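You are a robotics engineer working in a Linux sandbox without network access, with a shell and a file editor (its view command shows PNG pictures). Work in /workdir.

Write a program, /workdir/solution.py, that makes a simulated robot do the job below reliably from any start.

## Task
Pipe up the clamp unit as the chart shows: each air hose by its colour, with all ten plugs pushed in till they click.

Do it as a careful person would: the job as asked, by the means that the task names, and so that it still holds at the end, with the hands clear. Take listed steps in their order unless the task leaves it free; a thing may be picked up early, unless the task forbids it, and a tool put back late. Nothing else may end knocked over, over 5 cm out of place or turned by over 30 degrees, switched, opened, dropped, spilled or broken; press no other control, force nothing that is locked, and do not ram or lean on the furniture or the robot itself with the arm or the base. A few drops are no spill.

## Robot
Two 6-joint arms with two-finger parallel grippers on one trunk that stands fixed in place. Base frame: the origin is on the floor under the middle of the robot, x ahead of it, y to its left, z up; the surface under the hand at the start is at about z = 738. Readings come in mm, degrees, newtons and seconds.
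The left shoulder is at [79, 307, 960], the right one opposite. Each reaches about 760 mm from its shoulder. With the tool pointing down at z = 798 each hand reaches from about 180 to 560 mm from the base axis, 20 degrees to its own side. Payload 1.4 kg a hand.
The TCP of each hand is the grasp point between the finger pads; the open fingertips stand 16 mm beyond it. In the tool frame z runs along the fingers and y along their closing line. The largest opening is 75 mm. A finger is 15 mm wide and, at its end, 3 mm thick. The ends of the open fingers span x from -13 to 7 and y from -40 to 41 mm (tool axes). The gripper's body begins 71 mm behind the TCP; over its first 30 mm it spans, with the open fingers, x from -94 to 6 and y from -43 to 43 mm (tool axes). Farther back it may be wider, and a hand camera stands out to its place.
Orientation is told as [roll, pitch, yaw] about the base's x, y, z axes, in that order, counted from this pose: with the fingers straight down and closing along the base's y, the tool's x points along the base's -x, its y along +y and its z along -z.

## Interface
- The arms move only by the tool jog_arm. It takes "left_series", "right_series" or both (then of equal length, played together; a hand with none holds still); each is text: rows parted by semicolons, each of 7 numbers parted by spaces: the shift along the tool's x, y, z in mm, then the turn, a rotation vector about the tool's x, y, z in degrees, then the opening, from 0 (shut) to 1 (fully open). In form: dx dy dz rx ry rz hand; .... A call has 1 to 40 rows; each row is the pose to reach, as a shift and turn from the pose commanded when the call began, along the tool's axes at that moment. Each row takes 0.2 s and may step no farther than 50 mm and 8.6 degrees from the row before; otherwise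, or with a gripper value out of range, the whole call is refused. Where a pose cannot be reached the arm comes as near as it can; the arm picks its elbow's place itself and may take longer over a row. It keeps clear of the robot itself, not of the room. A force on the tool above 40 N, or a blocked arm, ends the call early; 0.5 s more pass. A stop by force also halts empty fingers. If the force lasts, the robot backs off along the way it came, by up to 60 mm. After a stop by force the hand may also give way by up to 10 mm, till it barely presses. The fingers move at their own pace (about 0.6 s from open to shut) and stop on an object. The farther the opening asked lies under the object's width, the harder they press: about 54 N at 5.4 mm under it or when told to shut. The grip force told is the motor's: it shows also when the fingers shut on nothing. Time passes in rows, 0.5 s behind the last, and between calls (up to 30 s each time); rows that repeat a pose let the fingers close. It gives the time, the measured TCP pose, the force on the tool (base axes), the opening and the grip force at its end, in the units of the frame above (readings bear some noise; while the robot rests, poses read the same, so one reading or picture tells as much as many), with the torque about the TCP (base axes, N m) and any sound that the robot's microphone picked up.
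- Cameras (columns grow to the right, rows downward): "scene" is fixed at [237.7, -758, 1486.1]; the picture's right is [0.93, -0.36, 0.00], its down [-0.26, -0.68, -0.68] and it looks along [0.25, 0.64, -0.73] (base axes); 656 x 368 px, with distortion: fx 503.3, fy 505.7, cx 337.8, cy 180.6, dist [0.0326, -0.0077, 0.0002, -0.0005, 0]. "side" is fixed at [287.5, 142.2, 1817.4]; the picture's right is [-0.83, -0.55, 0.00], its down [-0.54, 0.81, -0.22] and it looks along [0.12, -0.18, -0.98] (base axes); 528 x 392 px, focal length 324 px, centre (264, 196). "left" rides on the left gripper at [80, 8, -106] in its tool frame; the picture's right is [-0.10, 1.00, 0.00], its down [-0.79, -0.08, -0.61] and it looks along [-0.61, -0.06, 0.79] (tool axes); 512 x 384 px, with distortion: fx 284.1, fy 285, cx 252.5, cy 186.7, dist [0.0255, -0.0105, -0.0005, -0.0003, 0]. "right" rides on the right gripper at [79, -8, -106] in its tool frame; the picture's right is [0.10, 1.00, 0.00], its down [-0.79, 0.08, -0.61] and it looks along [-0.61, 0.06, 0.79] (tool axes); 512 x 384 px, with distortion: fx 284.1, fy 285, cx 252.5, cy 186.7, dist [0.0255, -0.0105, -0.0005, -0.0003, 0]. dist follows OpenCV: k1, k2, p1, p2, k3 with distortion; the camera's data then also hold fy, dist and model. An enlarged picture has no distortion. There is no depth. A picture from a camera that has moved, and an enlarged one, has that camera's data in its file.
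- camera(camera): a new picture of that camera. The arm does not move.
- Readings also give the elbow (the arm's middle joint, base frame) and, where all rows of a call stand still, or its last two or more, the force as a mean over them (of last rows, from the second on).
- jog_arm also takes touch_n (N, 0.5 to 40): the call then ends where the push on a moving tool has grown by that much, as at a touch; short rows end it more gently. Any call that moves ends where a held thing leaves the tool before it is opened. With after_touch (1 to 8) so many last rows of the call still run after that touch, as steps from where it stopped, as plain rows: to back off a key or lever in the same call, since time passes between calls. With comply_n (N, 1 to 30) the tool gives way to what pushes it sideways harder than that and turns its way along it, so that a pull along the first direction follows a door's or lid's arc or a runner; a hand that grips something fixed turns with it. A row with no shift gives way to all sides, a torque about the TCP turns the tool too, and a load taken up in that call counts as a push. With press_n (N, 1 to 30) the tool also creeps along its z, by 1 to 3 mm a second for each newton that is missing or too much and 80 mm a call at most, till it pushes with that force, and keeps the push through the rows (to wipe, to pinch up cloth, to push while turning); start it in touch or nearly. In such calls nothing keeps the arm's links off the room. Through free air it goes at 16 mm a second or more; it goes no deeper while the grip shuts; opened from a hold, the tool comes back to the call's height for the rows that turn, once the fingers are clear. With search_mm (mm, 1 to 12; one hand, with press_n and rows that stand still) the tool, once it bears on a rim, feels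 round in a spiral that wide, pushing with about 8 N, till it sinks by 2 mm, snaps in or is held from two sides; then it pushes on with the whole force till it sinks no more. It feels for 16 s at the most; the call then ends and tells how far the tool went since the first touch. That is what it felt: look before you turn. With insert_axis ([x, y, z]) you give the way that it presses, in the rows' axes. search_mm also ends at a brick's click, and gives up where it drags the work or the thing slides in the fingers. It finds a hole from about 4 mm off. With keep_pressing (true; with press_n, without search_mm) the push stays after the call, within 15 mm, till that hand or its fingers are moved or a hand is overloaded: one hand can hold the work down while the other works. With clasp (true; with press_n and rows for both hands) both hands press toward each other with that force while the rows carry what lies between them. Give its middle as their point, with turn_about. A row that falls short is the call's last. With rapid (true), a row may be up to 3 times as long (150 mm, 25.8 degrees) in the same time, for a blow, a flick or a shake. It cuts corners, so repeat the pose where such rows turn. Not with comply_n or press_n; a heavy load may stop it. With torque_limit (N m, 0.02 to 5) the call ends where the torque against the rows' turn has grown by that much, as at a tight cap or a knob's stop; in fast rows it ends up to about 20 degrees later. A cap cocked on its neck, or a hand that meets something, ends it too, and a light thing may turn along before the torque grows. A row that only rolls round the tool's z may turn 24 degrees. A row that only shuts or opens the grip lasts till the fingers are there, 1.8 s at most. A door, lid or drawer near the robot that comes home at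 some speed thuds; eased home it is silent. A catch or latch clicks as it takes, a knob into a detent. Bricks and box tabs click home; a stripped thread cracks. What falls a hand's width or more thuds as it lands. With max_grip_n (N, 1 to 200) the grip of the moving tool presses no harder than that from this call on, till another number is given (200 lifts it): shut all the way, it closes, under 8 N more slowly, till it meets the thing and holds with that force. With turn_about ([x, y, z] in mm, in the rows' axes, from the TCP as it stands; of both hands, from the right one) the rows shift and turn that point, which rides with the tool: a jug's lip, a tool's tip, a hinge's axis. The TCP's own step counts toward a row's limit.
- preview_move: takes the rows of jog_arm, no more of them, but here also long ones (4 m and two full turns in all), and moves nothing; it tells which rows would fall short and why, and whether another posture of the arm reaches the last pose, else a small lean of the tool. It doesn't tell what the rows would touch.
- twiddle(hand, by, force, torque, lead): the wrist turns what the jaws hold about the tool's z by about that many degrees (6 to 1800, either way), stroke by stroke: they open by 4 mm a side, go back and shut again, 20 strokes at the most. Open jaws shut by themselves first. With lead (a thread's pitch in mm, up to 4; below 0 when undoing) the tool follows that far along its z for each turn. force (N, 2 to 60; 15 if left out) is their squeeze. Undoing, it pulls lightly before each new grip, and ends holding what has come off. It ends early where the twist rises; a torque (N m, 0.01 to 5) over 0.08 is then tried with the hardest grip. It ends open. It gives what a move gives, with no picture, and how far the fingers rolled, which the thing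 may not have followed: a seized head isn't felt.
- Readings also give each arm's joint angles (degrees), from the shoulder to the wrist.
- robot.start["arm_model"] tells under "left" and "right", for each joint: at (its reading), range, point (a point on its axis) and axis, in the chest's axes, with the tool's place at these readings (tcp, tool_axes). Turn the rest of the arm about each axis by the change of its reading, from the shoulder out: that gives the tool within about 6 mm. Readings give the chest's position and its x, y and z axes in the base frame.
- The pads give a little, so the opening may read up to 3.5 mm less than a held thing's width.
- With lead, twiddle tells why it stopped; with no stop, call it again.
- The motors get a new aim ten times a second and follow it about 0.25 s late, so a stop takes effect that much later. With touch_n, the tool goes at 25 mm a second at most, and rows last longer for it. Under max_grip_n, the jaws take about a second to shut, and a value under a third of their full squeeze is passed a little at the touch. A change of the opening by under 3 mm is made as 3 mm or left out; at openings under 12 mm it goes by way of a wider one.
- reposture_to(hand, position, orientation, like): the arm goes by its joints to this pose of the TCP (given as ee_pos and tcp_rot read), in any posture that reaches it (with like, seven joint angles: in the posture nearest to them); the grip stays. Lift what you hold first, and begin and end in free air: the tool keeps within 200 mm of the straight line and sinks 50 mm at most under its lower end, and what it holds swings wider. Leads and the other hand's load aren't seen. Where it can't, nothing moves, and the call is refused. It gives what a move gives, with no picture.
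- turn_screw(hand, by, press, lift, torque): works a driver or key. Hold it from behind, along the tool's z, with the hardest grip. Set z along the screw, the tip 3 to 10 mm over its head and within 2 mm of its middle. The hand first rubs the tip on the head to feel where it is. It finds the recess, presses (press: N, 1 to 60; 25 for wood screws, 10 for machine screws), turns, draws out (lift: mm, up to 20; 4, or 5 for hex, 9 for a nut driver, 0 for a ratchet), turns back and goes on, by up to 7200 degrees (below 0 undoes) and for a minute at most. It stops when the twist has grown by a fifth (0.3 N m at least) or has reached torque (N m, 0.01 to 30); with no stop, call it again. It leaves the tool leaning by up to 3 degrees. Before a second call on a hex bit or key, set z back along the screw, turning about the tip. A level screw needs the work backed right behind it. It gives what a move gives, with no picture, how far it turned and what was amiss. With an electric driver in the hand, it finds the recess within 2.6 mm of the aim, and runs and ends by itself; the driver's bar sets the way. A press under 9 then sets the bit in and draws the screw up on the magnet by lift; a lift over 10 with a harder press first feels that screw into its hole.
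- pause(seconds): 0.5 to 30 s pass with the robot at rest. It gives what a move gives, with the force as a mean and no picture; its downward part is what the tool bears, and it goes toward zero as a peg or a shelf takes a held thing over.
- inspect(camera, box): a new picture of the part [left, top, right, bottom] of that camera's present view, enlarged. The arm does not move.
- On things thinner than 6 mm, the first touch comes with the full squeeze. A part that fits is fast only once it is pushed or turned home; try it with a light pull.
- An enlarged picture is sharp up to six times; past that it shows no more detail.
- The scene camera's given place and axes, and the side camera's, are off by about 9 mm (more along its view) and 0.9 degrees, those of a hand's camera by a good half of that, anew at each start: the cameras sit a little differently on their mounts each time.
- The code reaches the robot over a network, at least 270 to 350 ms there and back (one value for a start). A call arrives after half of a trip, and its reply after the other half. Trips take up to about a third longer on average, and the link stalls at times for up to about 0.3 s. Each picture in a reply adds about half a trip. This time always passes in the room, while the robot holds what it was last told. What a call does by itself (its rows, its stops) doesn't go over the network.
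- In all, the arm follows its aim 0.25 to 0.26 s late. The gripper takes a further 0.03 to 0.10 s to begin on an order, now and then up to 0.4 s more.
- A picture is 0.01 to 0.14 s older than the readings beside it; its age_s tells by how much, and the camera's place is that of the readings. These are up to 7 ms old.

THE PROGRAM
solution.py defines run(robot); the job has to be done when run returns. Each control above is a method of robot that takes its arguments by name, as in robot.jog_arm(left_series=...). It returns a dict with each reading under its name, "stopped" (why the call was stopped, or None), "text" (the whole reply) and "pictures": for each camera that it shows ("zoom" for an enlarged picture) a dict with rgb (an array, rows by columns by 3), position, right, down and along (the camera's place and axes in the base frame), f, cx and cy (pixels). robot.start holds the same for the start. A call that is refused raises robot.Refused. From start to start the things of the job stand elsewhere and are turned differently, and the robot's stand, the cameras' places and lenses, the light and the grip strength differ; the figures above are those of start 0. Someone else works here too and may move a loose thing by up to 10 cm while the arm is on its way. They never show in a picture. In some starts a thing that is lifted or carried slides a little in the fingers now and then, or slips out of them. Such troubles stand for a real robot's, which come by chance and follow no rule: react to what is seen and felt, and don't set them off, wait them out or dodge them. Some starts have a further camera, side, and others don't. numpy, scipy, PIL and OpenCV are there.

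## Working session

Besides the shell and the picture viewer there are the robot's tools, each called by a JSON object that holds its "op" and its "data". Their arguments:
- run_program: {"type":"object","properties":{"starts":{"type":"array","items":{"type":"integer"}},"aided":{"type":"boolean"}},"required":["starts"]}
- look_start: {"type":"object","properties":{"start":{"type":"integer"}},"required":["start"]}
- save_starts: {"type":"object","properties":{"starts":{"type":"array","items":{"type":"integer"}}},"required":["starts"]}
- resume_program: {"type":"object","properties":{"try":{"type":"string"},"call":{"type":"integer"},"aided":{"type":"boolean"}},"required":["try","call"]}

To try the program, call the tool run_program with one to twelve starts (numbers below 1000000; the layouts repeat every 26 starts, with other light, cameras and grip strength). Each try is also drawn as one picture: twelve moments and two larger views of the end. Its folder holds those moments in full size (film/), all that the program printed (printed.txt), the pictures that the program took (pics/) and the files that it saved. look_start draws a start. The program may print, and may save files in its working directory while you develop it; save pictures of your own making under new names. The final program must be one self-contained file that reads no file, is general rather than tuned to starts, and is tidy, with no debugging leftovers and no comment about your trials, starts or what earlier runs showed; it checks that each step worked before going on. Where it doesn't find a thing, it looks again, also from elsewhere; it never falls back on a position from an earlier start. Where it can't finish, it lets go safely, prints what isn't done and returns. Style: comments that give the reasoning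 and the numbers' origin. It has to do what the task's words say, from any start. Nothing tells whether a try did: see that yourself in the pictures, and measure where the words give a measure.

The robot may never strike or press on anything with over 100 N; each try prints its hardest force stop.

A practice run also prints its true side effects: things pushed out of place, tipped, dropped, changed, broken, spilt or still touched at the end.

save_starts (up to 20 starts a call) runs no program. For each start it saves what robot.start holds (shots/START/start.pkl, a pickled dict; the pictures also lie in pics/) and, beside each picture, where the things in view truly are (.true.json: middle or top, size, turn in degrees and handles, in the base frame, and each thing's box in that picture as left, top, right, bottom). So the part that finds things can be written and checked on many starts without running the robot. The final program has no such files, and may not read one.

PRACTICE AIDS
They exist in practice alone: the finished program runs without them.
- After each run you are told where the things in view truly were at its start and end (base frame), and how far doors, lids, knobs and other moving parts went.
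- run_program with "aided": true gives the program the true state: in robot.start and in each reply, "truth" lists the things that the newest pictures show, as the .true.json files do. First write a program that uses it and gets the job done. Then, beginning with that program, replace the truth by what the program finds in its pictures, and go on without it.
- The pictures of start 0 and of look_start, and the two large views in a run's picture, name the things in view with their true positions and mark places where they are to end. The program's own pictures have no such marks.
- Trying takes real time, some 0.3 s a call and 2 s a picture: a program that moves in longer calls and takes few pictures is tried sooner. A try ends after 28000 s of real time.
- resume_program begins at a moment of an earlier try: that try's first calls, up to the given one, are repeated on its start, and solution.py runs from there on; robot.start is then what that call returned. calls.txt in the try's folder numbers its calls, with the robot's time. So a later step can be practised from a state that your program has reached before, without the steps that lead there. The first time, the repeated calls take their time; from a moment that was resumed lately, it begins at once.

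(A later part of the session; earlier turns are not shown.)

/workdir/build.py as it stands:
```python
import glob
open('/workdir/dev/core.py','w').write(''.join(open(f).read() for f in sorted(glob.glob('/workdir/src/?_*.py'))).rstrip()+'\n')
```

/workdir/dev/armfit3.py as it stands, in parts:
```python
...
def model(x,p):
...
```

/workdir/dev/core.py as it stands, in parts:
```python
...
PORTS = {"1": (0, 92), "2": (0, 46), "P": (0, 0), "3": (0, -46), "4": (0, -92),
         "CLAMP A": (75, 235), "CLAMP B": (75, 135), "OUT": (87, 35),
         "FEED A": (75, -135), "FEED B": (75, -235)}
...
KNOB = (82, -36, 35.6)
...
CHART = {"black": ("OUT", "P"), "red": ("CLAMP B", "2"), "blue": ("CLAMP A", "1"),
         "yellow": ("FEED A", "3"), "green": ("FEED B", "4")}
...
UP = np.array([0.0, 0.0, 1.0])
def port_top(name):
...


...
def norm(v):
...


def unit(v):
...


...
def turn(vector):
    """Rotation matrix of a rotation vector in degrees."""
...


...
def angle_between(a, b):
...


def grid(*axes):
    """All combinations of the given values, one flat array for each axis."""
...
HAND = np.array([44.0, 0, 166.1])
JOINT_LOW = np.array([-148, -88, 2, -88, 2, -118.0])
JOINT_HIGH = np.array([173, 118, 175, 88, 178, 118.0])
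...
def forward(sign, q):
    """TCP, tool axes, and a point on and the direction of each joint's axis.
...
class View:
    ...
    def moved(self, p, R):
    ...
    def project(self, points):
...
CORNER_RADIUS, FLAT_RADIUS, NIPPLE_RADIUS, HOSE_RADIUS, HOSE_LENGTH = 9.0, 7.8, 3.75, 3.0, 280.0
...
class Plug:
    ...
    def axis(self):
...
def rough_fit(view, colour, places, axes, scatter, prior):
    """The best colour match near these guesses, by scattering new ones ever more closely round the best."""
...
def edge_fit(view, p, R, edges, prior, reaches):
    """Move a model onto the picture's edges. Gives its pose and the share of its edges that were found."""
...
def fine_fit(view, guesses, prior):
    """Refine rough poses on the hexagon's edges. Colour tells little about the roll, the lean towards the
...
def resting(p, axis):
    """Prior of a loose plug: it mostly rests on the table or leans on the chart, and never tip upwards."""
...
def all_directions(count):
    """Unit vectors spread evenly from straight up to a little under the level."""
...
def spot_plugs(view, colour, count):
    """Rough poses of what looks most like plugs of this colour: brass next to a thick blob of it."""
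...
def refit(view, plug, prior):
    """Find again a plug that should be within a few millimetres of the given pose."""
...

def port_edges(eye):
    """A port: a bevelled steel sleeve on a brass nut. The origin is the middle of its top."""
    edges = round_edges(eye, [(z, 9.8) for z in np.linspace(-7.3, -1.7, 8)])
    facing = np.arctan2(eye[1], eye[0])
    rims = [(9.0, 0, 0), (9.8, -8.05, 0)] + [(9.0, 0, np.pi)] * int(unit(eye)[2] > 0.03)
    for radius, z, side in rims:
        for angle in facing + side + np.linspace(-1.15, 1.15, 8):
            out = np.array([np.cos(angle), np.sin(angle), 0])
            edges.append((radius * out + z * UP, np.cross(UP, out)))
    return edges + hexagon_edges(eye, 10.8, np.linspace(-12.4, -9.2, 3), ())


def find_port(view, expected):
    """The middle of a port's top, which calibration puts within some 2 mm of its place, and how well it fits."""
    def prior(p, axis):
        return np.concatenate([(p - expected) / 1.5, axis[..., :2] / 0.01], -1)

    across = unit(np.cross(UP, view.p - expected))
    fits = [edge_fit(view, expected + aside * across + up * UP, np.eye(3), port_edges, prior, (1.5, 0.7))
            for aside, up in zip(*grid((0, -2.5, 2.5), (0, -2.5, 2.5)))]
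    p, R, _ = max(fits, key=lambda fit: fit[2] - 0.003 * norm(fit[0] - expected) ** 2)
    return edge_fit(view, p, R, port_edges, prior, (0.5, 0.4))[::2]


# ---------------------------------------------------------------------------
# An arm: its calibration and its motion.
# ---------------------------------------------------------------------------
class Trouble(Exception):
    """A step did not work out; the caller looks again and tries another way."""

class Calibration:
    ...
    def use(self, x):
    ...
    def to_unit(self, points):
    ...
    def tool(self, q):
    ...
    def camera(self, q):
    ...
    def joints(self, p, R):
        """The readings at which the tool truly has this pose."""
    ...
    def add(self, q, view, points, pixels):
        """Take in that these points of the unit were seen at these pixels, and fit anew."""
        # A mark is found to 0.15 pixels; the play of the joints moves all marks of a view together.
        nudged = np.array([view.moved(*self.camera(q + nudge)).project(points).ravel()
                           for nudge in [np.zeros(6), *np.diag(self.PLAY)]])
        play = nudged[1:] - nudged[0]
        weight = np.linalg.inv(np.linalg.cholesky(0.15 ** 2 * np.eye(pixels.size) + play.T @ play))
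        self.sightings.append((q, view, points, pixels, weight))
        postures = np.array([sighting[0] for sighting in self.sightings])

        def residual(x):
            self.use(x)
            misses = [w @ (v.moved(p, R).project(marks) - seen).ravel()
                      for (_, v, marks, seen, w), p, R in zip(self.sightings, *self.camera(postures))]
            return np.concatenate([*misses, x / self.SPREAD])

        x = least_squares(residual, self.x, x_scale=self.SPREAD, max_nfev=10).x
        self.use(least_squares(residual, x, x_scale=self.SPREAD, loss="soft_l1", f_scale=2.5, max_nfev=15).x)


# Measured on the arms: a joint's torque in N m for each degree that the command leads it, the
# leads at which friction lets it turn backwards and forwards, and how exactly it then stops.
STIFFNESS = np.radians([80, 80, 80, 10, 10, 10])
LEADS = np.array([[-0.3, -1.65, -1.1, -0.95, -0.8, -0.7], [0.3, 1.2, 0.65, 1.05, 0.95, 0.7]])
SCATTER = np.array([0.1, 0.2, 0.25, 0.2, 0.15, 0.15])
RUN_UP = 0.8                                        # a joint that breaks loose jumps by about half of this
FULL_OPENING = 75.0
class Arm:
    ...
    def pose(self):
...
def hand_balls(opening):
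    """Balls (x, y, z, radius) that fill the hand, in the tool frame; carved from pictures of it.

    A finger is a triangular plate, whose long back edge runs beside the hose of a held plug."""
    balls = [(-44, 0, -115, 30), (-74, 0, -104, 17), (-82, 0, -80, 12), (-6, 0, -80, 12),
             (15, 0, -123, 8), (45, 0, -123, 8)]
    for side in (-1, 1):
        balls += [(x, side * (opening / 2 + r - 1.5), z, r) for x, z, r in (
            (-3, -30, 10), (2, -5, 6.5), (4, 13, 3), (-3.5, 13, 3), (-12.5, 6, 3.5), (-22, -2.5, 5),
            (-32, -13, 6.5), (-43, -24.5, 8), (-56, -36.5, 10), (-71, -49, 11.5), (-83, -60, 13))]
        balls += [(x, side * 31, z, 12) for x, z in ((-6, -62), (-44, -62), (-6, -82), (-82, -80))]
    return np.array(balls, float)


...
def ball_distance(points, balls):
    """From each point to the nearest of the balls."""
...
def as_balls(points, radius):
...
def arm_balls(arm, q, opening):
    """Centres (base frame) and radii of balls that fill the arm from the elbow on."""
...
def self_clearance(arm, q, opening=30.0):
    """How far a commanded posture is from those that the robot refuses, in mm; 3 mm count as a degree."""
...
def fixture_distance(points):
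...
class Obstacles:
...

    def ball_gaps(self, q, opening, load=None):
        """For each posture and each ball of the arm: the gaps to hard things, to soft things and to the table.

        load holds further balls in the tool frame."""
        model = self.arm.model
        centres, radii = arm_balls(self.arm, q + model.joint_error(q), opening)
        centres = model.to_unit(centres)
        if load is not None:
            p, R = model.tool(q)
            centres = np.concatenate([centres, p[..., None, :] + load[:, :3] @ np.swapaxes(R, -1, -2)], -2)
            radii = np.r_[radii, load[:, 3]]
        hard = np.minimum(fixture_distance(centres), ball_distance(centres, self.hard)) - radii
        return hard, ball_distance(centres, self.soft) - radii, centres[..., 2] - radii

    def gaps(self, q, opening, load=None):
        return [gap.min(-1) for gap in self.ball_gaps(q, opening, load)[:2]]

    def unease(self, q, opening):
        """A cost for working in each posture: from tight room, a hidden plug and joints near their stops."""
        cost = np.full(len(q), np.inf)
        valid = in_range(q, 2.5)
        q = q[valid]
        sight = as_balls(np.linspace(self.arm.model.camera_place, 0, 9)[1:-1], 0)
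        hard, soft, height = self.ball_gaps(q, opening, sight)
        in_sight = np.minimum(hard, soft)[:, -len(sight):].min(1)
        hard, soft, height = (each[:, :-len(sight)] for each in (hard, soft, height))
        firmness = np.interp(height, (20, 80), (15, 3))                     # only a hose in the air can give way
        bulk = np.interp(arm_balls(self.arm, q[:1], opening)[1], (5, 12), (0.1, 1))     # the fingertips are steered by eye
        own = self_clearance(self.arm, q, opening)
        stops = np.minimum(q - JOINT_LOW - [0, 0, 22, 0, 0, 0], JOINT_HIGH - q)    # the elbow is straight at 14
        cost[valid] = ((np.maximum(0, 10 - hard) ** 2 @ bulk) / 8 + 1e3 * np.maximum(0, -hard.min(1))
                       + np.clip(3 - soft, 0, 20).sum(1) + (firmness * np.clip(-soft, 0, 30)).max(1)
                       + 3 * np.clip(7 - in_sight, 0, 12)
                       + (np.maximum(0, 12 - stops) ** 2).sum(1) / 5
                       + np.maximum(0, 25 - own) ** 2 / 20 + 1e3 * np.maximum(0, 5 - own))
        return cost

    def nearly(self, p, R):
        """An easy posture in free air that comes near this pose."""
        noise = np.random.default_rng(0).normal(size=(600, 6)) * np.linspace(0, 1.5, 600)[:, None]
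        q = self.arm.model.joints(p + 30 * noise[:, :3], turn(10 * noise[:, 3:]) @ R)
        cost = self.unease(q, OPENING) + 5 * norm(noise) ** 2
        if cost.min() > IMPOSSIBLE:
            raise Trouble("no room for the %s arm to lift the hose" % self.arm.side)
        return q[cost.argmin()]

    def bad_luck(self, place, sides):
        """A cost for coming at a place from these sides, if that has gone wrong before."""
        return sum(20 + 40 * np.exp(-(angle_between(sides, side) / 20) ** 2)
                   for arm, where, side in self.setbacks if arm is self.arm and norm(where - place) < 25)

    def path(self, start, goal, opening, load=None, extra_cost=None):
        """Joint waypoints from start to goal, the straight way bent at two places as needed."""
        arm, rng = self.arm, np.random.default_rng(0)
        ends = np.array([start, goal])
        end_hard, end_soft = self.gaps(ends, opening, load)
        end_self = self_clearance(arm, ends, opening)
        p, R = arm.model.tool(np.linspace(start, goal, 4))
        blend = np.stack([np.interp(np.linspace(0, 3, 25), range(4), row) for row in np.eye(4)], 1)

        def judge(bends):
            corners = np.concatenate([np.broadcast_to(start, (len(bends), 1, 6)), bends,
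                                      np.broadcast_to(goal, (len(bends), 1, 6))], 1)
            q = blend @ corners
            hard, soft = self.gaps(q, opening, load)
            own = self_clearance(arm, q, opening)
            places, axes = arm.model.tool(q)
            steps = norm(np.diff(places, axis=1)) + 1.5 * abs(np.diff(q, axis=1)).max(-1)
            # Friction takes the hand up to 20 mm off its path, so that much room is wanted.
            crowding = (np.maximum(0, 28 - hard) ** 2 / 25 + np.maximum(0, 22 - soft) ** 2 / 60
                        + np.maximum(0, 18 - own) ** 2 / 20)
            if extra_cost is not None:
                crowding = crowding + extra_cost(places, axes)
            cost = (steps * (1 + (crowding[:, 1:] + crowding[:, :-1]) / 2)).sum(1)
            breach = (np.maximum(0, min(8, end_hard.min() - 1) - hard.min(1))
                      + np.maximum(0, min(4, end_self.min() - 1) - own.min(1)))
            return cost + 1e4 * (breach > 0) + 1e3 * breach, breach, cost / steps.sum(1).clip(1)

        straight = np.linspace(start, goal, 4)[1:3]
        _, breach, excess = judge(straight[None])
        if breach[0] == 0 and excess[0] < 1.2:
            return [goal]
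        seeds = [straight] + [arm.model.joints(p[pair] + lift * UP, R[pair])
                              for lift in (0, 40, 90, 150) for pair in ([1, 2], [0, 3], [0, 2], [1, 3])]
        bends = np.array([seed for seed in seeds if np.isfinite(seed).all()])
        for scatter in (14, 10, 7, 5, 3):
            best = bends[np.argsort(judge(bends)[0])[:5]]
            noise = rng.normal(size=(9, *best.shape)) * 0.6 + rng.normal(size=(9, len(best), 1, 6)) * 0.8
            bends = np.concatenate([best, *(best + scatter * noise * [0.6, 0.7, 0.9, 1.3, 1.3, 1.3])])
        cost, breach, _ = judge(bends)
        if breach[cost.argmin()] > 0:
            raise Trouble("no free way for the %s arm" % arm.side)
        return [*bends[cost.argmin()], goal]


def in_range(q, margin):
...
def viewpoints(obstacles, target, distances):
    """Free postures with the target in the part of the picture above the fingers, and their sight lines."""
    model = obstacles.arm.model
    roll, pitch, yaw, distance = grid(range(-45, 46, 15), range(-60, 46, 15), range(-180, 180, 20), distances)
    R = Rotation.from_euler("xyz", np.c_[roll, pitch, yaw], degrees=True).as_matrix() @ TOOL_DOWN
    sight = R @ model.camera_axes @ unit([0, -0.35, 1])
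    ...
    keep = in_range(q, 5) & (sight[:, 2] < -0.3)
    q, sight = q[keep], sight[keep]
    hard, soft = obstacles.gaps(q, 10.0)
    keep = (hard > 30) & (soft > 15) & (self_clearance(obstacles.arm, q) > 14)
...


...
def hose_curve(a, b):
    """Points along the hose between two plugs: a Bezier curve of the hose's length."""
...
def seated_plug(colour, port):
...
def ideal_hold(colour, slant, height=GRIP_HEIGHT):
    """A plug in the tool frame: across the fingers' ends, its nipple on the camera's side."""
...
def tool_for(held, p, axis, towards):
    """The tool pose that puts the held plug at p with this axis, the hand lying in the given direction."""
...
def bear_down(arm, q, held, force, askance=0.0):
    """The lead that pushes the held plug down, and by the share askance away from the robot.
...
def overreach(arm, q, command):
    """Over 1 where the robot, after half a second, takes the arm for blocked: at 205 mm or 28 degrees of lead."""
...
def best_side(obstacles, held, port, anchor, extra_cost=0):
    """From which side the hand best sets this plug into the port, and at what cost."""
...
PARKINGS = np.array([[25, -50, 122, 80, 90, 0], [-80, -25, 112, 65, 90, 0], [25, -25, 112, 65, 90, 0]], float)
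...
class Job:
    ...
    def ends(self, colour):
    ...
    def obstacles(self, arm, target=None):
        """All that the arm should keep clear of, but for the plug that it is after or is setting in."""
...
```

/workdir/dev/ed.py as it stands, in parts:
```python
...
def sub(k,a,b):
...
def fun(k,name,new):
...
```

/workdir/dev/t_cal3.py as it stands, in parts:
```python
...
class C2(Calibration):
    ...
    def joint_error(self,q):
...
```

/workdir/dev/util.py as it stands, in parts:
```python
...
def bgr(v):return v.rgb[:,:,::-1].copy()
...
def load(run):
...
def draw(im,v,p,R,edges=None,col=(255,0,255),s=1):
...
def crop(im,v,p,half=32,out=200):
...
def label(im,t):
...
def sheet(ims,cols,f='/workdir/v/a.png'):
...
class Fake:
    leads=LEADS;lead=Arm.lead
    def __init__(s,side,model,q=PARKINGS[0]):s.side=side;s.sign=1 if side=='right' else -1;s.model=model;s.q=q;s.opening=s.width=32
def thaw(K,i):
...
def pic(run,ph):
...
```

View /workdir/v/a.png

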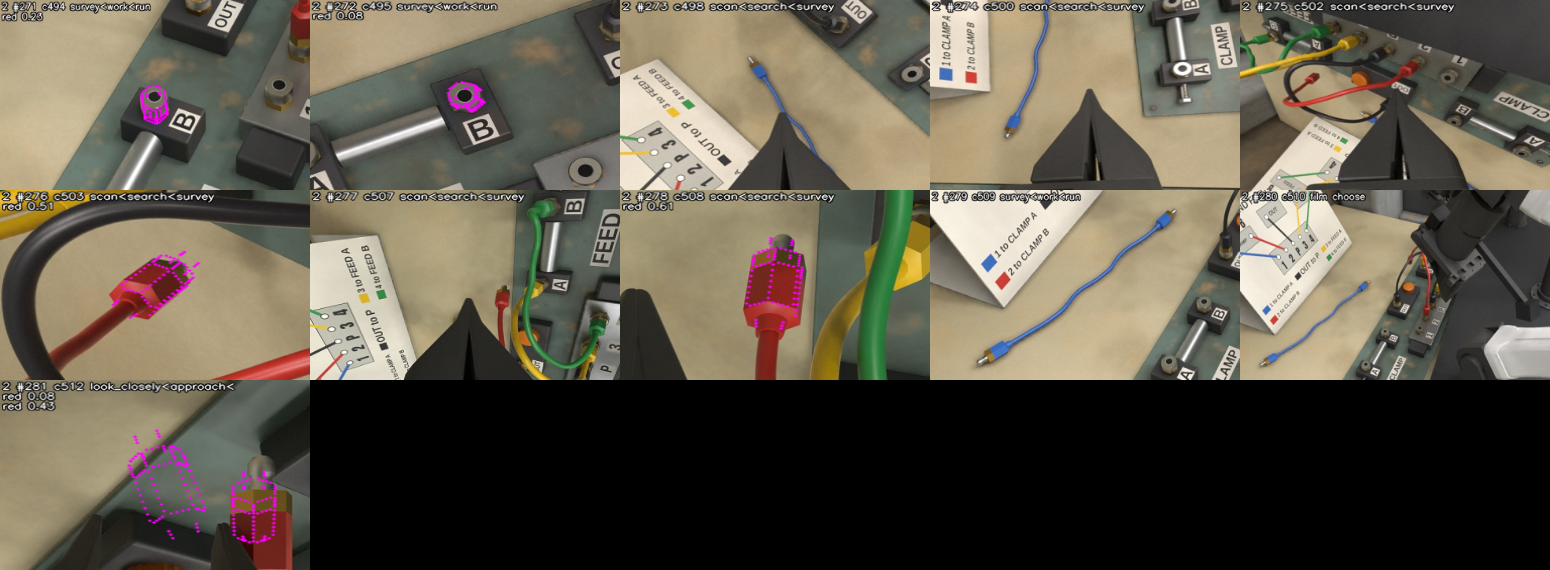

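```bash
cd /workdir/dev; cat t_park.py; timeout 500 python3 t_park.py | tail -30
```

```text
from util import *
cams=pickle.load(open('cams.pkl','rb'));B=pickle.load(open('boards.pkl','rb'))
job=fakejob(350,0,738,0)
C=np.array([[a,*f,90,0] for f in((-25,112,65),(-50,122,80),(-65,130,85),(-78,140,85)) for a in(-80,-45,-12,25)],float)
print([int('side' in c) for _,c in cams].count(0))
H=[]
for s,c in cams:
    b=B[int(s)][0];x,y=grid(range(-30,331,40),range(-300,301,50));P=np.c_[x,y,0*x]@about(2,np.radians(b[3])).T+b[:3]
    h=np.zeros((2,2,len(C)))
    for k,arm in enumerate(job.arms):
        cen,r=arm_balls(arm,C,0.);pts=forward(arm.sign,C)[2]
        cen=np.concatenate([cen,np.linspace(pts[:,1],pts[:,2],5,axis=1)],1);r=np.r_[r,[50]*5]
        for m,n in enumerate(('scene','side')):
            e=np.array(c[n]);u=unit(P-e)
            d=norm(np.cross((cen-e)[:,:,None],u))
            h[k,m]=(d<r[:,None]+5).any(1).mean(1)
    H.append(h)
H=np.array(H)
for i,q in enumerate(C):print(q,forward(1,q)[0].round(),self_clearance(job.arms[1],q).round(),'scene mean %.3f max %.2f | side mean %.3f max %.2f'%(H[:,:,0,i].sum(1).mean(),H[:,:,0,i].max(),H[:,:,1,i].sum(1).mean(),H[:,:,1,i].max()))
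print('best',H.sum(2).min(-1).sum(1).round(2).tolist())
T=H.sum(2)
for n in(1,2,3):
    r=sorted((T[:,:,list(S)].min(-1).sum(1).mean().round(4),T[:,:,list(S)].min(-1).max().round(2),S) for S in itertools.combinations([0,1,2,3,6,7],n));print(r[:3])
0
[-80. -25. 112.  65.  90.   0.] [  99. -521. 1039.] 56.0 scene mean 0.048 max 0.88 | side mean 0.003 max 0.06
[-45. -25. 112.  65.  90.   0.] [ 218. -458. 1039.] 61.0 scene mean 0.061 max 0.69 | side mean 0.020 max 0.50
[-12. -25. 112.  65.  90.   0.] [ 279. -347. 1039.] 61.0 scene mean 0.062 max 0.82 | side mean 0.050 max 0.76
[ 25. -25. 112.  65.  90.   0.] [ 263. -205. 1039.] 61.0 scene mean 0.021 max 0.32 | side mean 0.073 max 0.35
[-80. -50. 122.  80.  90.   0.] [  78. -405. 1030.] -21.0 scene mean 0.016 max 0.32 | side mean 0.002 max 0.05
[-45. -50. 122.  80.  90.   0.] [ 135. -375. 1030.] 2.0 scene mean 0.027 max 0.36 | side mean 0.004 max 0.06
[-12. -50. 122.  80.  90.   0.] [ 164. -322. 1030.] 24.0 scene mean 0.022 max 0.29 | side mean 0.008 max 0.11
[ 25. -50. 122.  80.  90.   0.] [ 156. -255. 1030.] 24.0 scene mean 0.011 max 0.14 | side mean 0.013 max 0.22
[-80. -65. 130.  85.  90.   0.] [  70. -359. 1000.] -32.0 scene mean 0.011 max 0.16 | side mean 0.002 max 0.04
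[-45. -65. 130.  85.  90.   0.] [ 102. -342. 1000.] -24.0 scene mean 0.017 max 0.25 | side mean 0.002 max 0.05
[-12. -65. 130.  85.  90.   0.] [ 118. -312. 1000.] -7.0 scene mean 0.016 max 0.20 | side mean 0.003 max 0.08
[ 25. -65. 130.  85.  90.   0.] [ 114. -275. 1000.] -7.0 scene mean 0.010 max 0.12 | side mean 0.004 max 0.13
[-80. -78. 140.  85.  90.   0.] [  68. -343.  958.] -35.0 scene mean 0.010 max 0.15 | side mean 0.002 max 0.04
[-45. -78. 140.  85.  90.   0.] [  91. -331.  958.] -37.0 scene mean 0.014 max 0.18 | side mean 0.002 max 0.05
[-12. -78. 140.  85.  90.   0.] [ 103. -309.  958.] -31.0 scene mean 0.014 max 0.18 | side mean 0.002 max 0.06
[ 25. -78. 140.  85.  90.   0.] [ 100. -281.  958.] -31.0 scene mean 0.010 max 0.12 | side mean 0.002 max 0.08
best [0.0, 0.0, 0.11, 0.0, 0.0, 0.0, 0.0, 0.0, 0.0, 0.12, 0.0, 0.0, 0.0, 0.0, 0.0, 0.0, 0.02, 0.0, 0.0, 0.0, 0.0, 0.0, 0.0, 0.0, 0.0, 0.0, 0.0, 0.0, 0.0, 0.0, 0.0, 0.0, 0.0, 0.0, 0.0, 0.0, 0.0, 0.0, 0.02, 0.0, 0.0, 0.0, 0.0, 0.0, 0.05, 0.0]
[(np.float64(0.0236), np.float64(0.22), (7,)), (np.float64(0.0301), np.float64(0.29), (6,)), (np.float64(0.0507), np.float64(0.88), (0,))]
[(np.float64(0.0144), np.float64(0.2), (0, 7)), (np.float64(0.0151), np.float64(0.2), (1, 7)), (np.float64(0.0176), np.float64(0.32), (0, 3))]
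[(np.float64(0.0137), np.float64(0.2), (0, 1, 7)), (np.float64(0.014), np.float64(0.2), (0, 3, 7)), (np.float64(0.0142), np.float64(0.2), (0, 2, 7))]
```

```bash
cd /workdir/dev; cat > t_ports.py <<'E'
from util import *
az=lambda v:np.degrees(np.arctan2(v[1],v[0]))
for run,done in(('032_start8',[]),('032_start8',['blue','red','black']),('032_start8',['blue','red','black','green'])):
    PH,K=load(run);job=thaw(K,0);job.loose={c:[] for c in CHART};job.seated={p for c in done for p in CHART[c]};job.curves={c:hose_curve(*job.ends(c)) for c in done}
    print(done)
    for c in CHART:
        for port in CHART[c][::-1] if c not in done else ():
            o=[]
            for arm in job.arms:
                for sl in(54,62):
                    h=ideal_hold(c,sl);s,cost=best_side(job.obstacles(arm,seated_plug(c,port)),h,port,CHART[c][1] if port==CHART[c][0] else None)
                    if np.isfinite(cost):
                        q=arm.model.joints(*tool_for(h,seated_plug(c,port).p,UP,s));l,room=bear_down(arm,q,h,28)
                        o.append('%s%d h%.0f c%.0f room %.0f/%.0f ov %.2f'%(arm.side[0],sl,az(s),cost,self_clearance(arm,q),room,overreach(arm,q,q+l)))
            print('  ',port,' | '.join(o))
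E
python3 t_ports.py
```

```text
[]
   P l54 h36 c0 room 32/27 ov 0.78 | l62 h40 c4 room 33/34 ov 0.83 | r54 h-72 c48 room 15/-11 ov 0.75 | r62 h-80 c5487 room 6/-17 ov 0.84
   OUT l54 h52 c0 room 92/80 ov 0.86 | l62 h52 c0 room 79/77 ov 0.89 | r54 h-80 c0 room 53/41 ov 0.74 | r62 h-76 c0 room 68/65 ov 0.85
   2 l54 h36 c0 room 41/34 ov 0.69 | l62 h40 c8 room 42/41 ov 0.79 | r54 h-56 c0 room 34/14 ov 0.74 | r62 h-60 c1 room 30/15 ov 0.82
   CLAMP B l54 h52 c0 room 48/49 ov 0.69 | l62 h56 c0 room 47/48 ov 0.80 | r54 h-52 c0 room 69/70 ov 0.76 | r62 h-52 c0 room 45/46 ov 0.84
   1 l54 h40 c0 room 42/38 ov 0.69 | l62 h44 c16 room 39/40 ov 0.79 | r54 h-44 c0 room 39/29 ov 0.74 | r62 h-76 c4226 room 23/-35 ov 0.66
   CLAMP A l54 h64 c0 room 41/42 ov 0.69 | l62 h72 c0 room 59/60 ov 0.81 | r54 h-40 c0 room 68/69 ov 0.76 | r62 h-40 c0 room 49/50 ov 0.84
   3 l54 h44 c5 room 20/10 ov 0.94 | l62 h60 c21 room 18/6 ov 1.08 | r54 h-84 c12499 room -7/-23 ov 0.71 | r62 h-96 c34856 room -24/-39 ov 0.79
   FEED A l54 h76 c133 room 67/28 ov 1.42 | l62 h68 c72 room 72/27 ov 1.40 | r54 h-108 c48 room 15/-5 ov 0.71 | r62 h-120 c8833 room -2/-25 ov 0.82
   4 l54 h48 c53 room 10/2 ov 1.07 | l62 h76 c8707 room 3/-13 ov 1.35 | r54 h-116 c57799 room -37/-53 ov 0.73
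   FEED B r54 h84 c456 room 12/13 ov 0.64 | r62 h96 c714 room 28/17 ov 0.76
['blue', 'red', 'black']
   3 l54 h72 c390 room 12/-11 ov 1.17 | l62 h76 c353 room 12/-9 ov 1.23 | r54 h-84 c12499 room -7/-23 ov 0.71 | r62 h-96 c34856 room -24/-39 ov 0.79
   FEED A l54 h76 c147 room 67/28 ov 1.42 | l62 h68 c115 room 72/27 ov 1.40 | r54 h-108 c48 room 15/-5 ov 0.71 | r62 h-120 c8833 room -2/-25 ov 0.82
   4 l54 h48 c128 room 10/2 ov 1.07 | l62 h76 c8938 room 3/-13 ov 1.35 | r54 h-116 c57799 room -37/-53 ov 0.73
   FEED B r54 h84 c456 room 12/13 ov 0.64 | r62 h96 c714 room 28/17 ov 0.76
['blue', 'red', 'black', 'green']
   3 l54 h72 c390 room 12/-11 ov 1.17 | l62 h76 c353 room 12/-9 ov 1.23 | r54 h-84 c12714 room -7/-23 ov 0.71 | r62 h-96 c35068 room -24/-39 ov 0.79
   FEED A l54 h76 c147 room 67/28 ov 1.42 | l62 h68 c115 room 72/27 ov 1.40 | r54 h-108 c257 room 15/-5 ov 0.71 | r62 h-120 c9027 room -2/-25 ov 0.82
```

```bash
cd /workdir; cp -r src v/src034; cd dev; cat > /tmp/e1.py <<'E'
from ed import *
sub('b','JOINT_LOW = np.array([-148, -88, 2, -88, 2, -118.0])','JOINT_LOW = np.array([-148, -88, 24, -88, 2, -118.0])      # but for the elbow, which is straight at 14')
sub('e','''        self.sightings.append((q, view, points, pixels, weight))
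        postures = np.array([sighting[0] for sighting in self.sightings])

        def residual(x):
            self.use(x)
            misses = [w @ (v.moved(p, R).project(marks) - seen).ravel()
                      for (_, v, marks, seen, w), p, R in zip(self.sightings, *self.camera(postures))]
            return np.concatenate([*misses, x / self.SPREAD])
''','''        self.sightings.append((q, view, points, pixels, weight))
        self.fit()
        errors = [norm(miss).mean() for miss in self.misses()]
        if len(errors) > 4 and max(errors) > 8:     # play accounts for 4 pixels at most: the marks were mixed up
            del self.sightings[int(np.argmax(errors))]
            self.fit()

    def misses(self):
        cameras = self.camera(np.array([sighting[0] for sighting in self.sightings]))
        return [view.moved(p, R).project(marks) - seen
                for (_, view, marks, seen, _), p, R in zip(self.sightings, *cameras)]

    def fit(self):
        def residual(x):
            self.use(x)
            weighted = [sighting[-1] @ miss.ravel() for sighting, miss in zip(self.sightings, self.misses())]
            return np.concatenate([*weighted, x / self.SPREAD])
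''')
fun('d','find_port','''
def find_port(view, expected):
    """The middle of a port's top, and how well it fits. Calibration mostly puts it within 2 mm of its place."""
    def search(offsets, spread):
        def prior(p, axis):
            return np.concatenate([(p - expected) / spread, axis[..., :2] / 0.01], -1)

        fits = [edge_fit(view, expected + aside * across + up * UP, np.eye(3), port_edges, prior, (1.5, 0.7))
                for aside, up in zip(*grid(offsets, offsets))]
        p, R, _ = max(fits, key=lambda fit: fit[2] - 0.007 * (norm(fit[0] - expected) / spread) ** 2)
        return edge_fit(view, p, R, port_edges, prior, (0.5, 0.4))[::2]

    across = unit(np.cross(UP, view.p - expected))
    near = search((0, -2.5, 2.5), 1.5)
    wide = near if near[1] > 0.6 else search(np.arange(-7.5, 8, 2.5), 4.0)
    return wide if wide[1] > max(0.5, near[1] + 0.1) else near
''')
sub('d','''def port_edges(eye):''','''def measure(view, colour, expected=None):
    """A loose plug in an enlarged picture: where it is expected, or else anywhere; at rest, or else in the air."""
    def afloat(p, axis):
        return resting(p, axis) * np.where(p[..., 2:] > FLAT_RADIUS, [0.06, 1], 1)

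    fits = [refit(view, expected, prior) for prior in (resting, afloat)[:1 + int(expected.p[2] > 35)]] if expected else []
    if all(fit.score < 0.7 for fit in fits):
        fits += [fine_fit(view, [guess], resting) for guess in spot_plugs(view, colour, 2)]
    best = max(fits, key=lambda fit: fit.score, default=None)
    if best and 0.3 < best.score < 0.8:
        heights, axes = np.arange(320) % 16 * 10.0, all_directions(320)
        places = best.p + np.outer(np.minimum(heights, 0.5 * norm(view.p - best.p)), unit(view.p - best.p))
        raised = fine_fit(view, [rough_fit(view, colour, places, axes, 2.5, afloat), best], afloat)
        return raised if raised.score > best.score + 0.06 else best
    return best


def port_edges(eye):''')
E
python3 /tmp/e1.py 2>&1 || PYTHONPATH=. python3 /tmp/e1.py; cd ..; python3 build.py; cd dev; cat > t.py <<'E'
from util import *
ims=[]
run='032_start2';PH,K=load(run)
for p in PH:
    if p['call']>500 and p['call']<720 and any(f[6]=='red' and f[5]>.3 for f in p['fits']):
        v=pic(run,p);t=time.time();g=measure(v,'red');
        if g:print(p['call'],p['side'],g.p.round(),g.axis.round(2),'%.2f %.1fs'%(g.score,time.time()-t))
for run in('032_start8','032_start7'):
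  PH,K=load(run)
  for p in [p for p in PH if any(f[0]=='port' and f[5]<.6 for f in p['fits'])][::6]:
    f=[f for f in p['fits'] if f[0]=='port'][0];n=min(PORTS,key=lambda n:norm(port_top(n)-f[3]));v=pic(run,p);t=time.time();m,s=find_port(v,port_top(n));print(p['call'],n,m-port_top(n),'%.2f->%.2f %.1fs'%(f[5],s,time.time()-t))
    im=bgr(v);draw(im,v,m,np.eye(3),port_edges);ims.append(label(crop(im,v,m,20,150),'%d %.2f'%(p['call'],s)))
sheet(ims,10)
E
python3 t.py
```

```text
Traceback (most recent call last):
  File "/tmp/e1.py", line 1, in <module>
    from ed import *
ModuleNotFoundError: No module named 'ed'
503 left [ 111. -118.   58.] [-0.3  0.4  0.9] 0.70 0.9s
508 right [ 112. -118.   59.] [-0.3  0.4  0.9] 0.82 0.6s
512 right [ 74. -91.  11.] [-0.6  0.8  0.2] 0.43 0.9s
541 left [ 106. -122.   57.] [-0.3  0.4  0.9] 0.68 0.8s
547 right [78. 45. 18.] [-0.7  0.6  0.3] 0.36 0.8s
575 left [ 106. -123.   57.] [-0.3  0.4  0.9] 0.67 0.8s
609 left [ 107. -122.   57.] [-0.3  0.4  0.9] 0.68 0.8s
615 right [144.  38.  29.] [-0.2  0.5  0.8] 0.40 1.2s
643 left [ 107. -123.   58.] [-0.3  0.4  0.9] 0.67 0.9s
648 right [ 107. -122.   58.] [-0.3  0.4  0.9] 0.82 0.9s
649 right [ 107. -122.   58.] [-0.3  0.4  0.9] 0.82 1.0s
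653 right [  51. -105.   20.] [-0.8  0.2  0.6] 0.43 1.2s
661 scene [ 123. -163.    9.] [ 0.1 -1.  -0. ] 0.35 0.9s
666 scene [ 114. -131.   34.] [ 0. -1. -0.] 0.49 0.9s
667 scene [ 124. -163.    9.] [ 0.1 -1.   0.1] 0.33 0.9s
672 scene [ 125. -161.   10.] [-0.1 -1.   0.1] 0.42 0.9s
683 left [ 106. -123.   56.] [-0.3  0.4  0.9] 0.70 1.3s
687 left [ -91. -253.   14.] [-0.5 -0.8  0.4] 0.34 1.2s
696 scene [ 122. -162.    9.] [ 0.2 -1.   0.1] 0.38 0.9s
701 scene [ 122. -162.    9.] [ 0.2 -1.   0.1] 0.38 0.9s
706 scene [ 123. -162.    9.] [ 0.2 -1.   0.1] 0.37 0.9s
717 left [ 106. -123.   56.] [-0.3  0.4  0.9] 0.71 1.2s
164 1 [-6.8  1.5 -2.5] 0.19->0.71 0.2s
195 1 [-4.4 -3.3 -0.2] 0.52->0.79 0.2s
274 CLAMP A [-1.  -0.4 -0.1] 0.59->0.59 0.2s
413 CLAMP B [-6.1  1.7 -3.9] 0.24->0.71 0.2s
445 CLAMP B [-6.7  2.9 -5.1] 0.29->0.68 0.2s
758 OUT [-1.   3.1 -4.2] 0.37->0.66 0.2s
775 OUT [-1.5  3.3 -4.1] 0.41->0.64 0.2s
790 OUT [-0.9  3.7 -4.3] 0.36->0.61 0.2s
807 OUT [-1.2  3.8 -4.2] 0.25->0.62 0.2s
838 OUT [-4.7  1.1 -2.1] 0.31->0.67 0.2s
851 OUT [-4.7  0.2 -1. ] 0.28->0.54 0.2s
884 OUT [-2.3  2.9 -4. ] 0.41->0.70 0.2s
897 OUT [ 0.2  3.7 -3.3] 0.44->0.67 0.2s
195 3 [ 0.  -0.1 -0.6] 0.58->0.58 0.2s
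461 2 [-0.2 -0.2 -0.2] 0.40->0.40 0.2s
```

```bash
cd /workdir/runs; grep -l "pop" 03*/trace.txt 02[5-9]*/trace.txt 2>/dev/null; grep -H "thud\|pop\|apart\|lost" 03[012]*/trace.txt | cut -c1-140; grep -h -o "'stopped': '[^']*'" 03*/trace.txt | sed 's/row [0-9]*//; s/[0-9]* N//; s/(left hand)\|(right hand)//' | sort | uniq -c
```

```text
030_start17/trace.txt:143   244 ## the fingers do not hold the red plug: they are 0.0 mm apart
030_start20/trace.txt:148   258 ## the fingers do not hold the yellow plug: they are 0.0 mm apart
030_start20/trace.txt:562   873 ## the fingers do not hold the red plug: they are 0.0 mm apart
030_start20/trace.txt:636   988 ## the fingers do not hold the red plug: they are 0.0 mm apart
030_start20/trace.txt:726  1127 ## the fingers do not hold the red plug: they are 0.0 mm apart
030_start20/trace.txt:767  1182 ## the fingers do not hold the yellow plug: they are 0.0 mm apart
032_start102/trace.txt:724  1286 ## the fingers do not hold the yellow plug: they are 0.0 mm apart
032_start102/trace.txt:756  1335 ## the fingers do not hold the yellow plug: they are 0.0 mm apart
032_start12/trace.txt:279   536 ##   !call 279 jog_arm {'heard': 'thud'}
032_start12/trace.txt:591  1106 ##   !call 591 jog_arm {'heard': 'thud'}
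032_start2/trace.txt:216   411 ##   !call 216 jog_arm {'heard': 'thud'}
      5 'stopped': 'stopped in  : the arm was blocked; the commanded pose is now the measured one'
     16 'stopped': 'stopped in  : the force on the tool passed its limit at  (the readings are from after the stop); the commanded pose is now the measured one'
```

```bash
cd /workdir/dev; cat > e.py <<'E'
from ed import *
sub('d','''    fits = [refit(view, expected, prior) for prior in (resting, afloat)[:1 + int(expected.p[2] > 35)]] if expected else []
''','''    fits = []
    if expected:
        fits.append(refit(view, expected, afloat if resting(expected.p, expected.axis)[0] > 2 else resting))
''')
# ---- world
sub('f','''             (15, 0, -123, 8), (45, 0, -123, 8)]''','''             (5, 0, -123, 8), (25, 0, -123, 8), (45, 0, -123, 8), (63, 0, -123, 8)]     # with the camera's stalk''')
fun('f','__init__','''
    def __init__(self, arm, other, hard, arches, strangers, own, setbacks):
        self.arm, self.setbacks = arm, setbacks
        centres, radii = arm_balls(other, other.q, FULL_OPENING)
        upper_arm = np.linspace(*forward(other.sign, other.q)[2][1:3], 4)
        self.hard = np.vstack([as_balls([port_top(name) - 9 * UP for name in PORTS], 11),
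                               as_balls(KNOB - 14 * UP, 18),
                               np.c_[arm.model.to_unit(centres), radii + 30][radii > 8],
                               as_balls(arm.model.to_unit(np.vstack([upper_arm, centres[radii < 5]])), 60), *hard])
        self.arches = as_balls(arches, HOSE_RADIUS)                     # finished hoses, in which the hand could catch
        self.strangers = np.vstack([np.zeros((0, 4)), *strangers])      # the hoses other than the one in hand
        self.soft = np.vstack([self.strangers, *own])
''')
fun('f','ball_gaps','''
    def balls(self, q, opening, load=None):
        """Centres and radii of the arm's balls in each posture. load holds further ones in the tool frame."""
        model = self.arm.model
        centres, radii = arm_balls(self.arm, q + model.joint_error(q), opening)
        if load is None:
            return model.to_unit(centres), radii
        p, R = model.tool(q)
        carried = p[..., None, :] + load[:, :3] @ np.swapaxes(R, -1, -2)
        return np.concatenate([model.to_unit(centres), carried], -2), np.r_[radii, load[:, 3]]

    def ball_gaps(self, centres, radii):
        """From each ball to the hard things, to the soft ones and to the arches."""
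        hard = np.minimum(fixture_distance(centres), ball_distance(centres, self.hard))
        return np.array([hard, ball_distance(centres, self.soft), ball_distance(centres, self.arches)]) - radii
''')
fun('f','gaps','''
    def gaps(self, q, opening, load=None):
        return self.ball_gaps(*self.balls(q, opening, load)).min(-1)
''')
fun('f','unease','''
    def unease(self, q, opening):
        """A cost for working in each posture: from tight room, a hidden plug and joints near their stops."""
        cost = np.full(len(q), np.inf)
        valid = in_range(q, 2.5)
        q = q[valid]
        centres, radii = self.balls(q, opening, as_balls(np.linspace(self.arm.model.camera_place, 0, 9)[1:-1], 0))
        gaps, solid = self.ball_gaps(centres, radii), radii > 0
        hard, soft, arches = gaps[..., solid]
        in_sight = gaps[..., ~solid].min((0, 2))
        firmness = np.interp((centres[..., 2] - radii)[:, solid], (20, 80), (15, 3))    # a hose in the air gives way
        bulk = np.interp(radii[solid], (5, 12), (0.1, 1))               # the fingertips are steered by eye
        own = self_clearance(self.arm, q, opening)
        cost[valid] = ((np.maximum(0, 10 - hard) ** 2 @ bulk) / 8 + 1e3 * np.maximum(0, -hard.min(1))
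                       + np.clip(3 - soft, 0, 20).sum(1) + (firmness * np.clip(-soft, 0, 30)).max(1)
                       + np.minimum(0, arches.min(1)) ** 2 + 3 * np.clip(7 - in_sight, 0, 12)
                       + (np.maximum(0, 12 - np.minimum(q - JOINT_LOW, JOINT_HIGH - q)) ** 2).sum(1) / 5
                       + np.maximum(0, 25 - own) ** 2 / 20 + 1e3 * np.maximum(0, 5 - own))
        return cost
''')
sub('f','normal(size=(600, 6)) * np.linspace(0, 1.5, 600)[:, None]','normal(size=(1200, 6)) * np.linspace(0, 3, 1200)[:, None]')
fun('f','bad_luck','''
    def bad_luck(self, places, sides):
        """A cost for coming at places from these sides, if that has gone wrong before."""
        return sum((norm(where - places) < 25) * (20 + 40 * np.exp(-(angle_between(sides, side) / 20) ** 2))
                   for arm, where, side in self.setbacks if arm is self.arm)

    def step_out(self, opening):
        """A posture 40 mm on, on the straight way that best leads the hand out from among the hoses, and that way."""
        rng = np.random.default_rng(len(self.setbacks))
        p, R = self.arm.pose()
        ways, turns = unit(rng.normal(size=(400, 3)) + UP), rng.normal(size=(400, 3)) / 12
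        lengths = np.array([8, 16, 28, 40, 55, 70, 90])[:, None, None]
        q = self.arm.model.joints(p + lengths * ways, turn(lengths * turns) @ R)
        cost = self.unease(q.reshape(-1, 6), opening).reshape(len(lengths), -1)
        cost = (cost[:4].sum(0) + np.minimum(cost[4:], 300).sum(0) / 2 + 60 * norm(turns) - 30 * ways[:, 2]
                + 8 * self.bad_luck(p, ways))
        return (q[3, cost.argmin()], ways[cost.argmin()]) if np.isfinite(cost.min()) else (None, None)
''')
fun('f','path','''
    def path(self, start, goal, opening, load=None, extra_cost=None):
        """Joint waypoints from start to goal, the straight way bent at two places as needed."""
        arm, rng = self.arm, np.random.default_rng(len(self.setbacks))
        p, R = arm.model.tool(np.linspace(start, goal, 4))
        blend = np.stack([np.interp(1.5 - 1.5 * np.cos(np.linspace(0, np.pi, 34)), range(4), row) for row in np.eye(4)], 1)

        def judge(bends):
            corners = np.concatenate([np.broadcast_to(start, (len(bends), 1, 6)), bends,
                                      np.broadcast_to(goal, (len(bends), 1, 6))], 1)
            q = blend @ corners
            hard, soft, arches = self.gaps(q, opening, load)
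            own = self_clearance(arm, q, opening)
            places, axes = arm.model.tool(q)
            steps = norm(np.diff(places, axis=1)) + 1.5 * abs(np.diff(q, axis=1)).max(-1)
            # Friction takes the hand up to 20 mm off its path, so that much room is wanted.
            crowding = (np.maximum(0, 28 - hard) ** 2 / 25 + np.maximum(0, 22 - soft) ** 2 / 60
                        + np.maximum(0, 12 - arches) ** 2 / 5 + np.maximum(0, 18 - own) ** 2 / 20)
            if extra_cost is not None:
                crowding = crowding + extra_cost(places, axes)
            cost = (steps * (1 + (crowding[:, 1:] + crowding[:, :-1]) / 2)).sum(1)
            breach = sum(np.maximum(0, min(least, gap[0, [0, -1]].min() - leeway) - gap.min(1))
                         for gap, least, leeway in ((hard, 8, 1), (arches, -2, 4), (own, 4, 1)))
            return cost + 1e4 * (breach > 0) + 1e3 * breach, breach, cost / steps.sum(1).clip(1)

        straight = np.linspace(start, goal, 4)[1:3]
        _, breach, excess = judge(straight[None])
        if breach[0] == 0 and excess[0] < 1.2:
            return [goal]
        seeds = [straight] + [arm.model.joints(p[pair] + lift * UP, R[pair])
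                              for lift in (0, 40, 90, 150) for pair in ([1, 2], [0, 3], [0, 2], [1, 3])]
        bends = np.array([seed for seed in seeds if np.isfinite(seed).all()])
        for scatter in (14, 10, 7, 5, 3):
            best = bends[np.argsort(judge(bends)[0])[:5]]
            noise = rng.normal(size=(9, *best.shape)) * 0.6 + rng.normal(size=(9, len(best), 1, 6)) * 0.8
            bends = np.concatenate([best, *(best + scatter * noise * [0.6, 0.7, 0.9, 1.3, 1.3, 1.3])])
        cost, breach, _ = judge(bends)
        if breach[cost.argmin()] > 0:
            raise Trouble("no free way for the %s arm" % arm.side)
        return [*bends[cost.argmin()], goal]
''')
sub('f','    hard, soft = obstacles.gaps(q, 10.0)','    hard, soft, _ = obstacles.gaps(q, 10.0)')
E
python3 e.py; cd ..; python3 build.py; cd dev; cat > t.py <<'E'
from util import *
for run,n in(('032_start21',521),('032_start21',502),('032_start2',337),('032_start102',1130),('032_start12',1070),('032_start12',1100)):
    PH,K=load(run);c=[c for c in K['calls'] if c['n']<=n][-1];job=thaw(K,next(i for i,j in enumerate(K['jobs']) if j['n']>=n));arm=job.arms[c['side']=='right'];arm.q=c['q'];arm.pose=lambda:arm.model.tool(arm.q)
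    job.curves.update({k:hose_curve(*job.ends(k)) for k in CHART if len(job.ends(k))==2});ob=job.obstacles(arm);print(run,n,ob.gaps(arm.q,30),arm.pose()[0])
    for k in range(6):
        if ob.gaps(arm.q,30)[2]>25:break
        t=time.time();q,w=ob.step_out(30);arm.q=q;print('   ',w,ob.gaps(arm.q,30),'%.2fs'%(time.time()-t))
    t=time.time();P=ob.path(arm.q,PARKINGS[0],30);print('   path',ob.gaps(np.linspace([arm.q]+P[:-1],P,30),30).min((1,2)),'%.2fs'%(time.time()-t))
E
python3 t.py
```

```text
Traceback (most recent call last):
  File "/workdir/dev/t.py", line 4, in <module>
    job.curves.update({k:hose_curve(*job.ends(k)) for k in CHART if len(job.ends(k))==2});ob=job.obstacles(arm);print(run,n,ob.gaps(arm.q,30),arm.pose()[0])
                                                                                             ~~~~~~~~~~~~~^^^^^
  File "/workdir/dev/core.py", line 1472, in obstacles
    return Obstacles(arm, self.arms[arm is self.arms[0]], hard, own, strangers, self.setbacks)
TypeError: Obstacles.__init__() missing 1 required positional argument: 'setbacks'
```

```bash
cd /workdir/runs; tail -qn1 032_*/printed.txt
```

```text
seated 7 sim 2094 cpu 236 real 3302 pics 683
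seated 10 sim 1252 cpu 143 real 2107 pics 385
seated 7 sim 2048 cpu 280 real 3303 pics 675
seated 10 sim 1556 cpu 175 real 2423 pics 474
seated 10 sim 1580 cpu 193 real 2469 pics 498
seated 7 sim 1671 cpu 230 real 2499 pics 666
seated 10 sim 1493 cpu 180 real 2376 pics 470
seated 9 sim 1007 cpu 107 real 1769 pics 262
seated 10 sim 1343 cpu 153 real 2086 pics 410
seated 10 sim 1631 cpu 206 real 2635 pics 538
seated 10 sim 1152 cpu 126 real 1963 pics 313
seated 6 sim 1870 cpu 178 real 3301 pics 477
```

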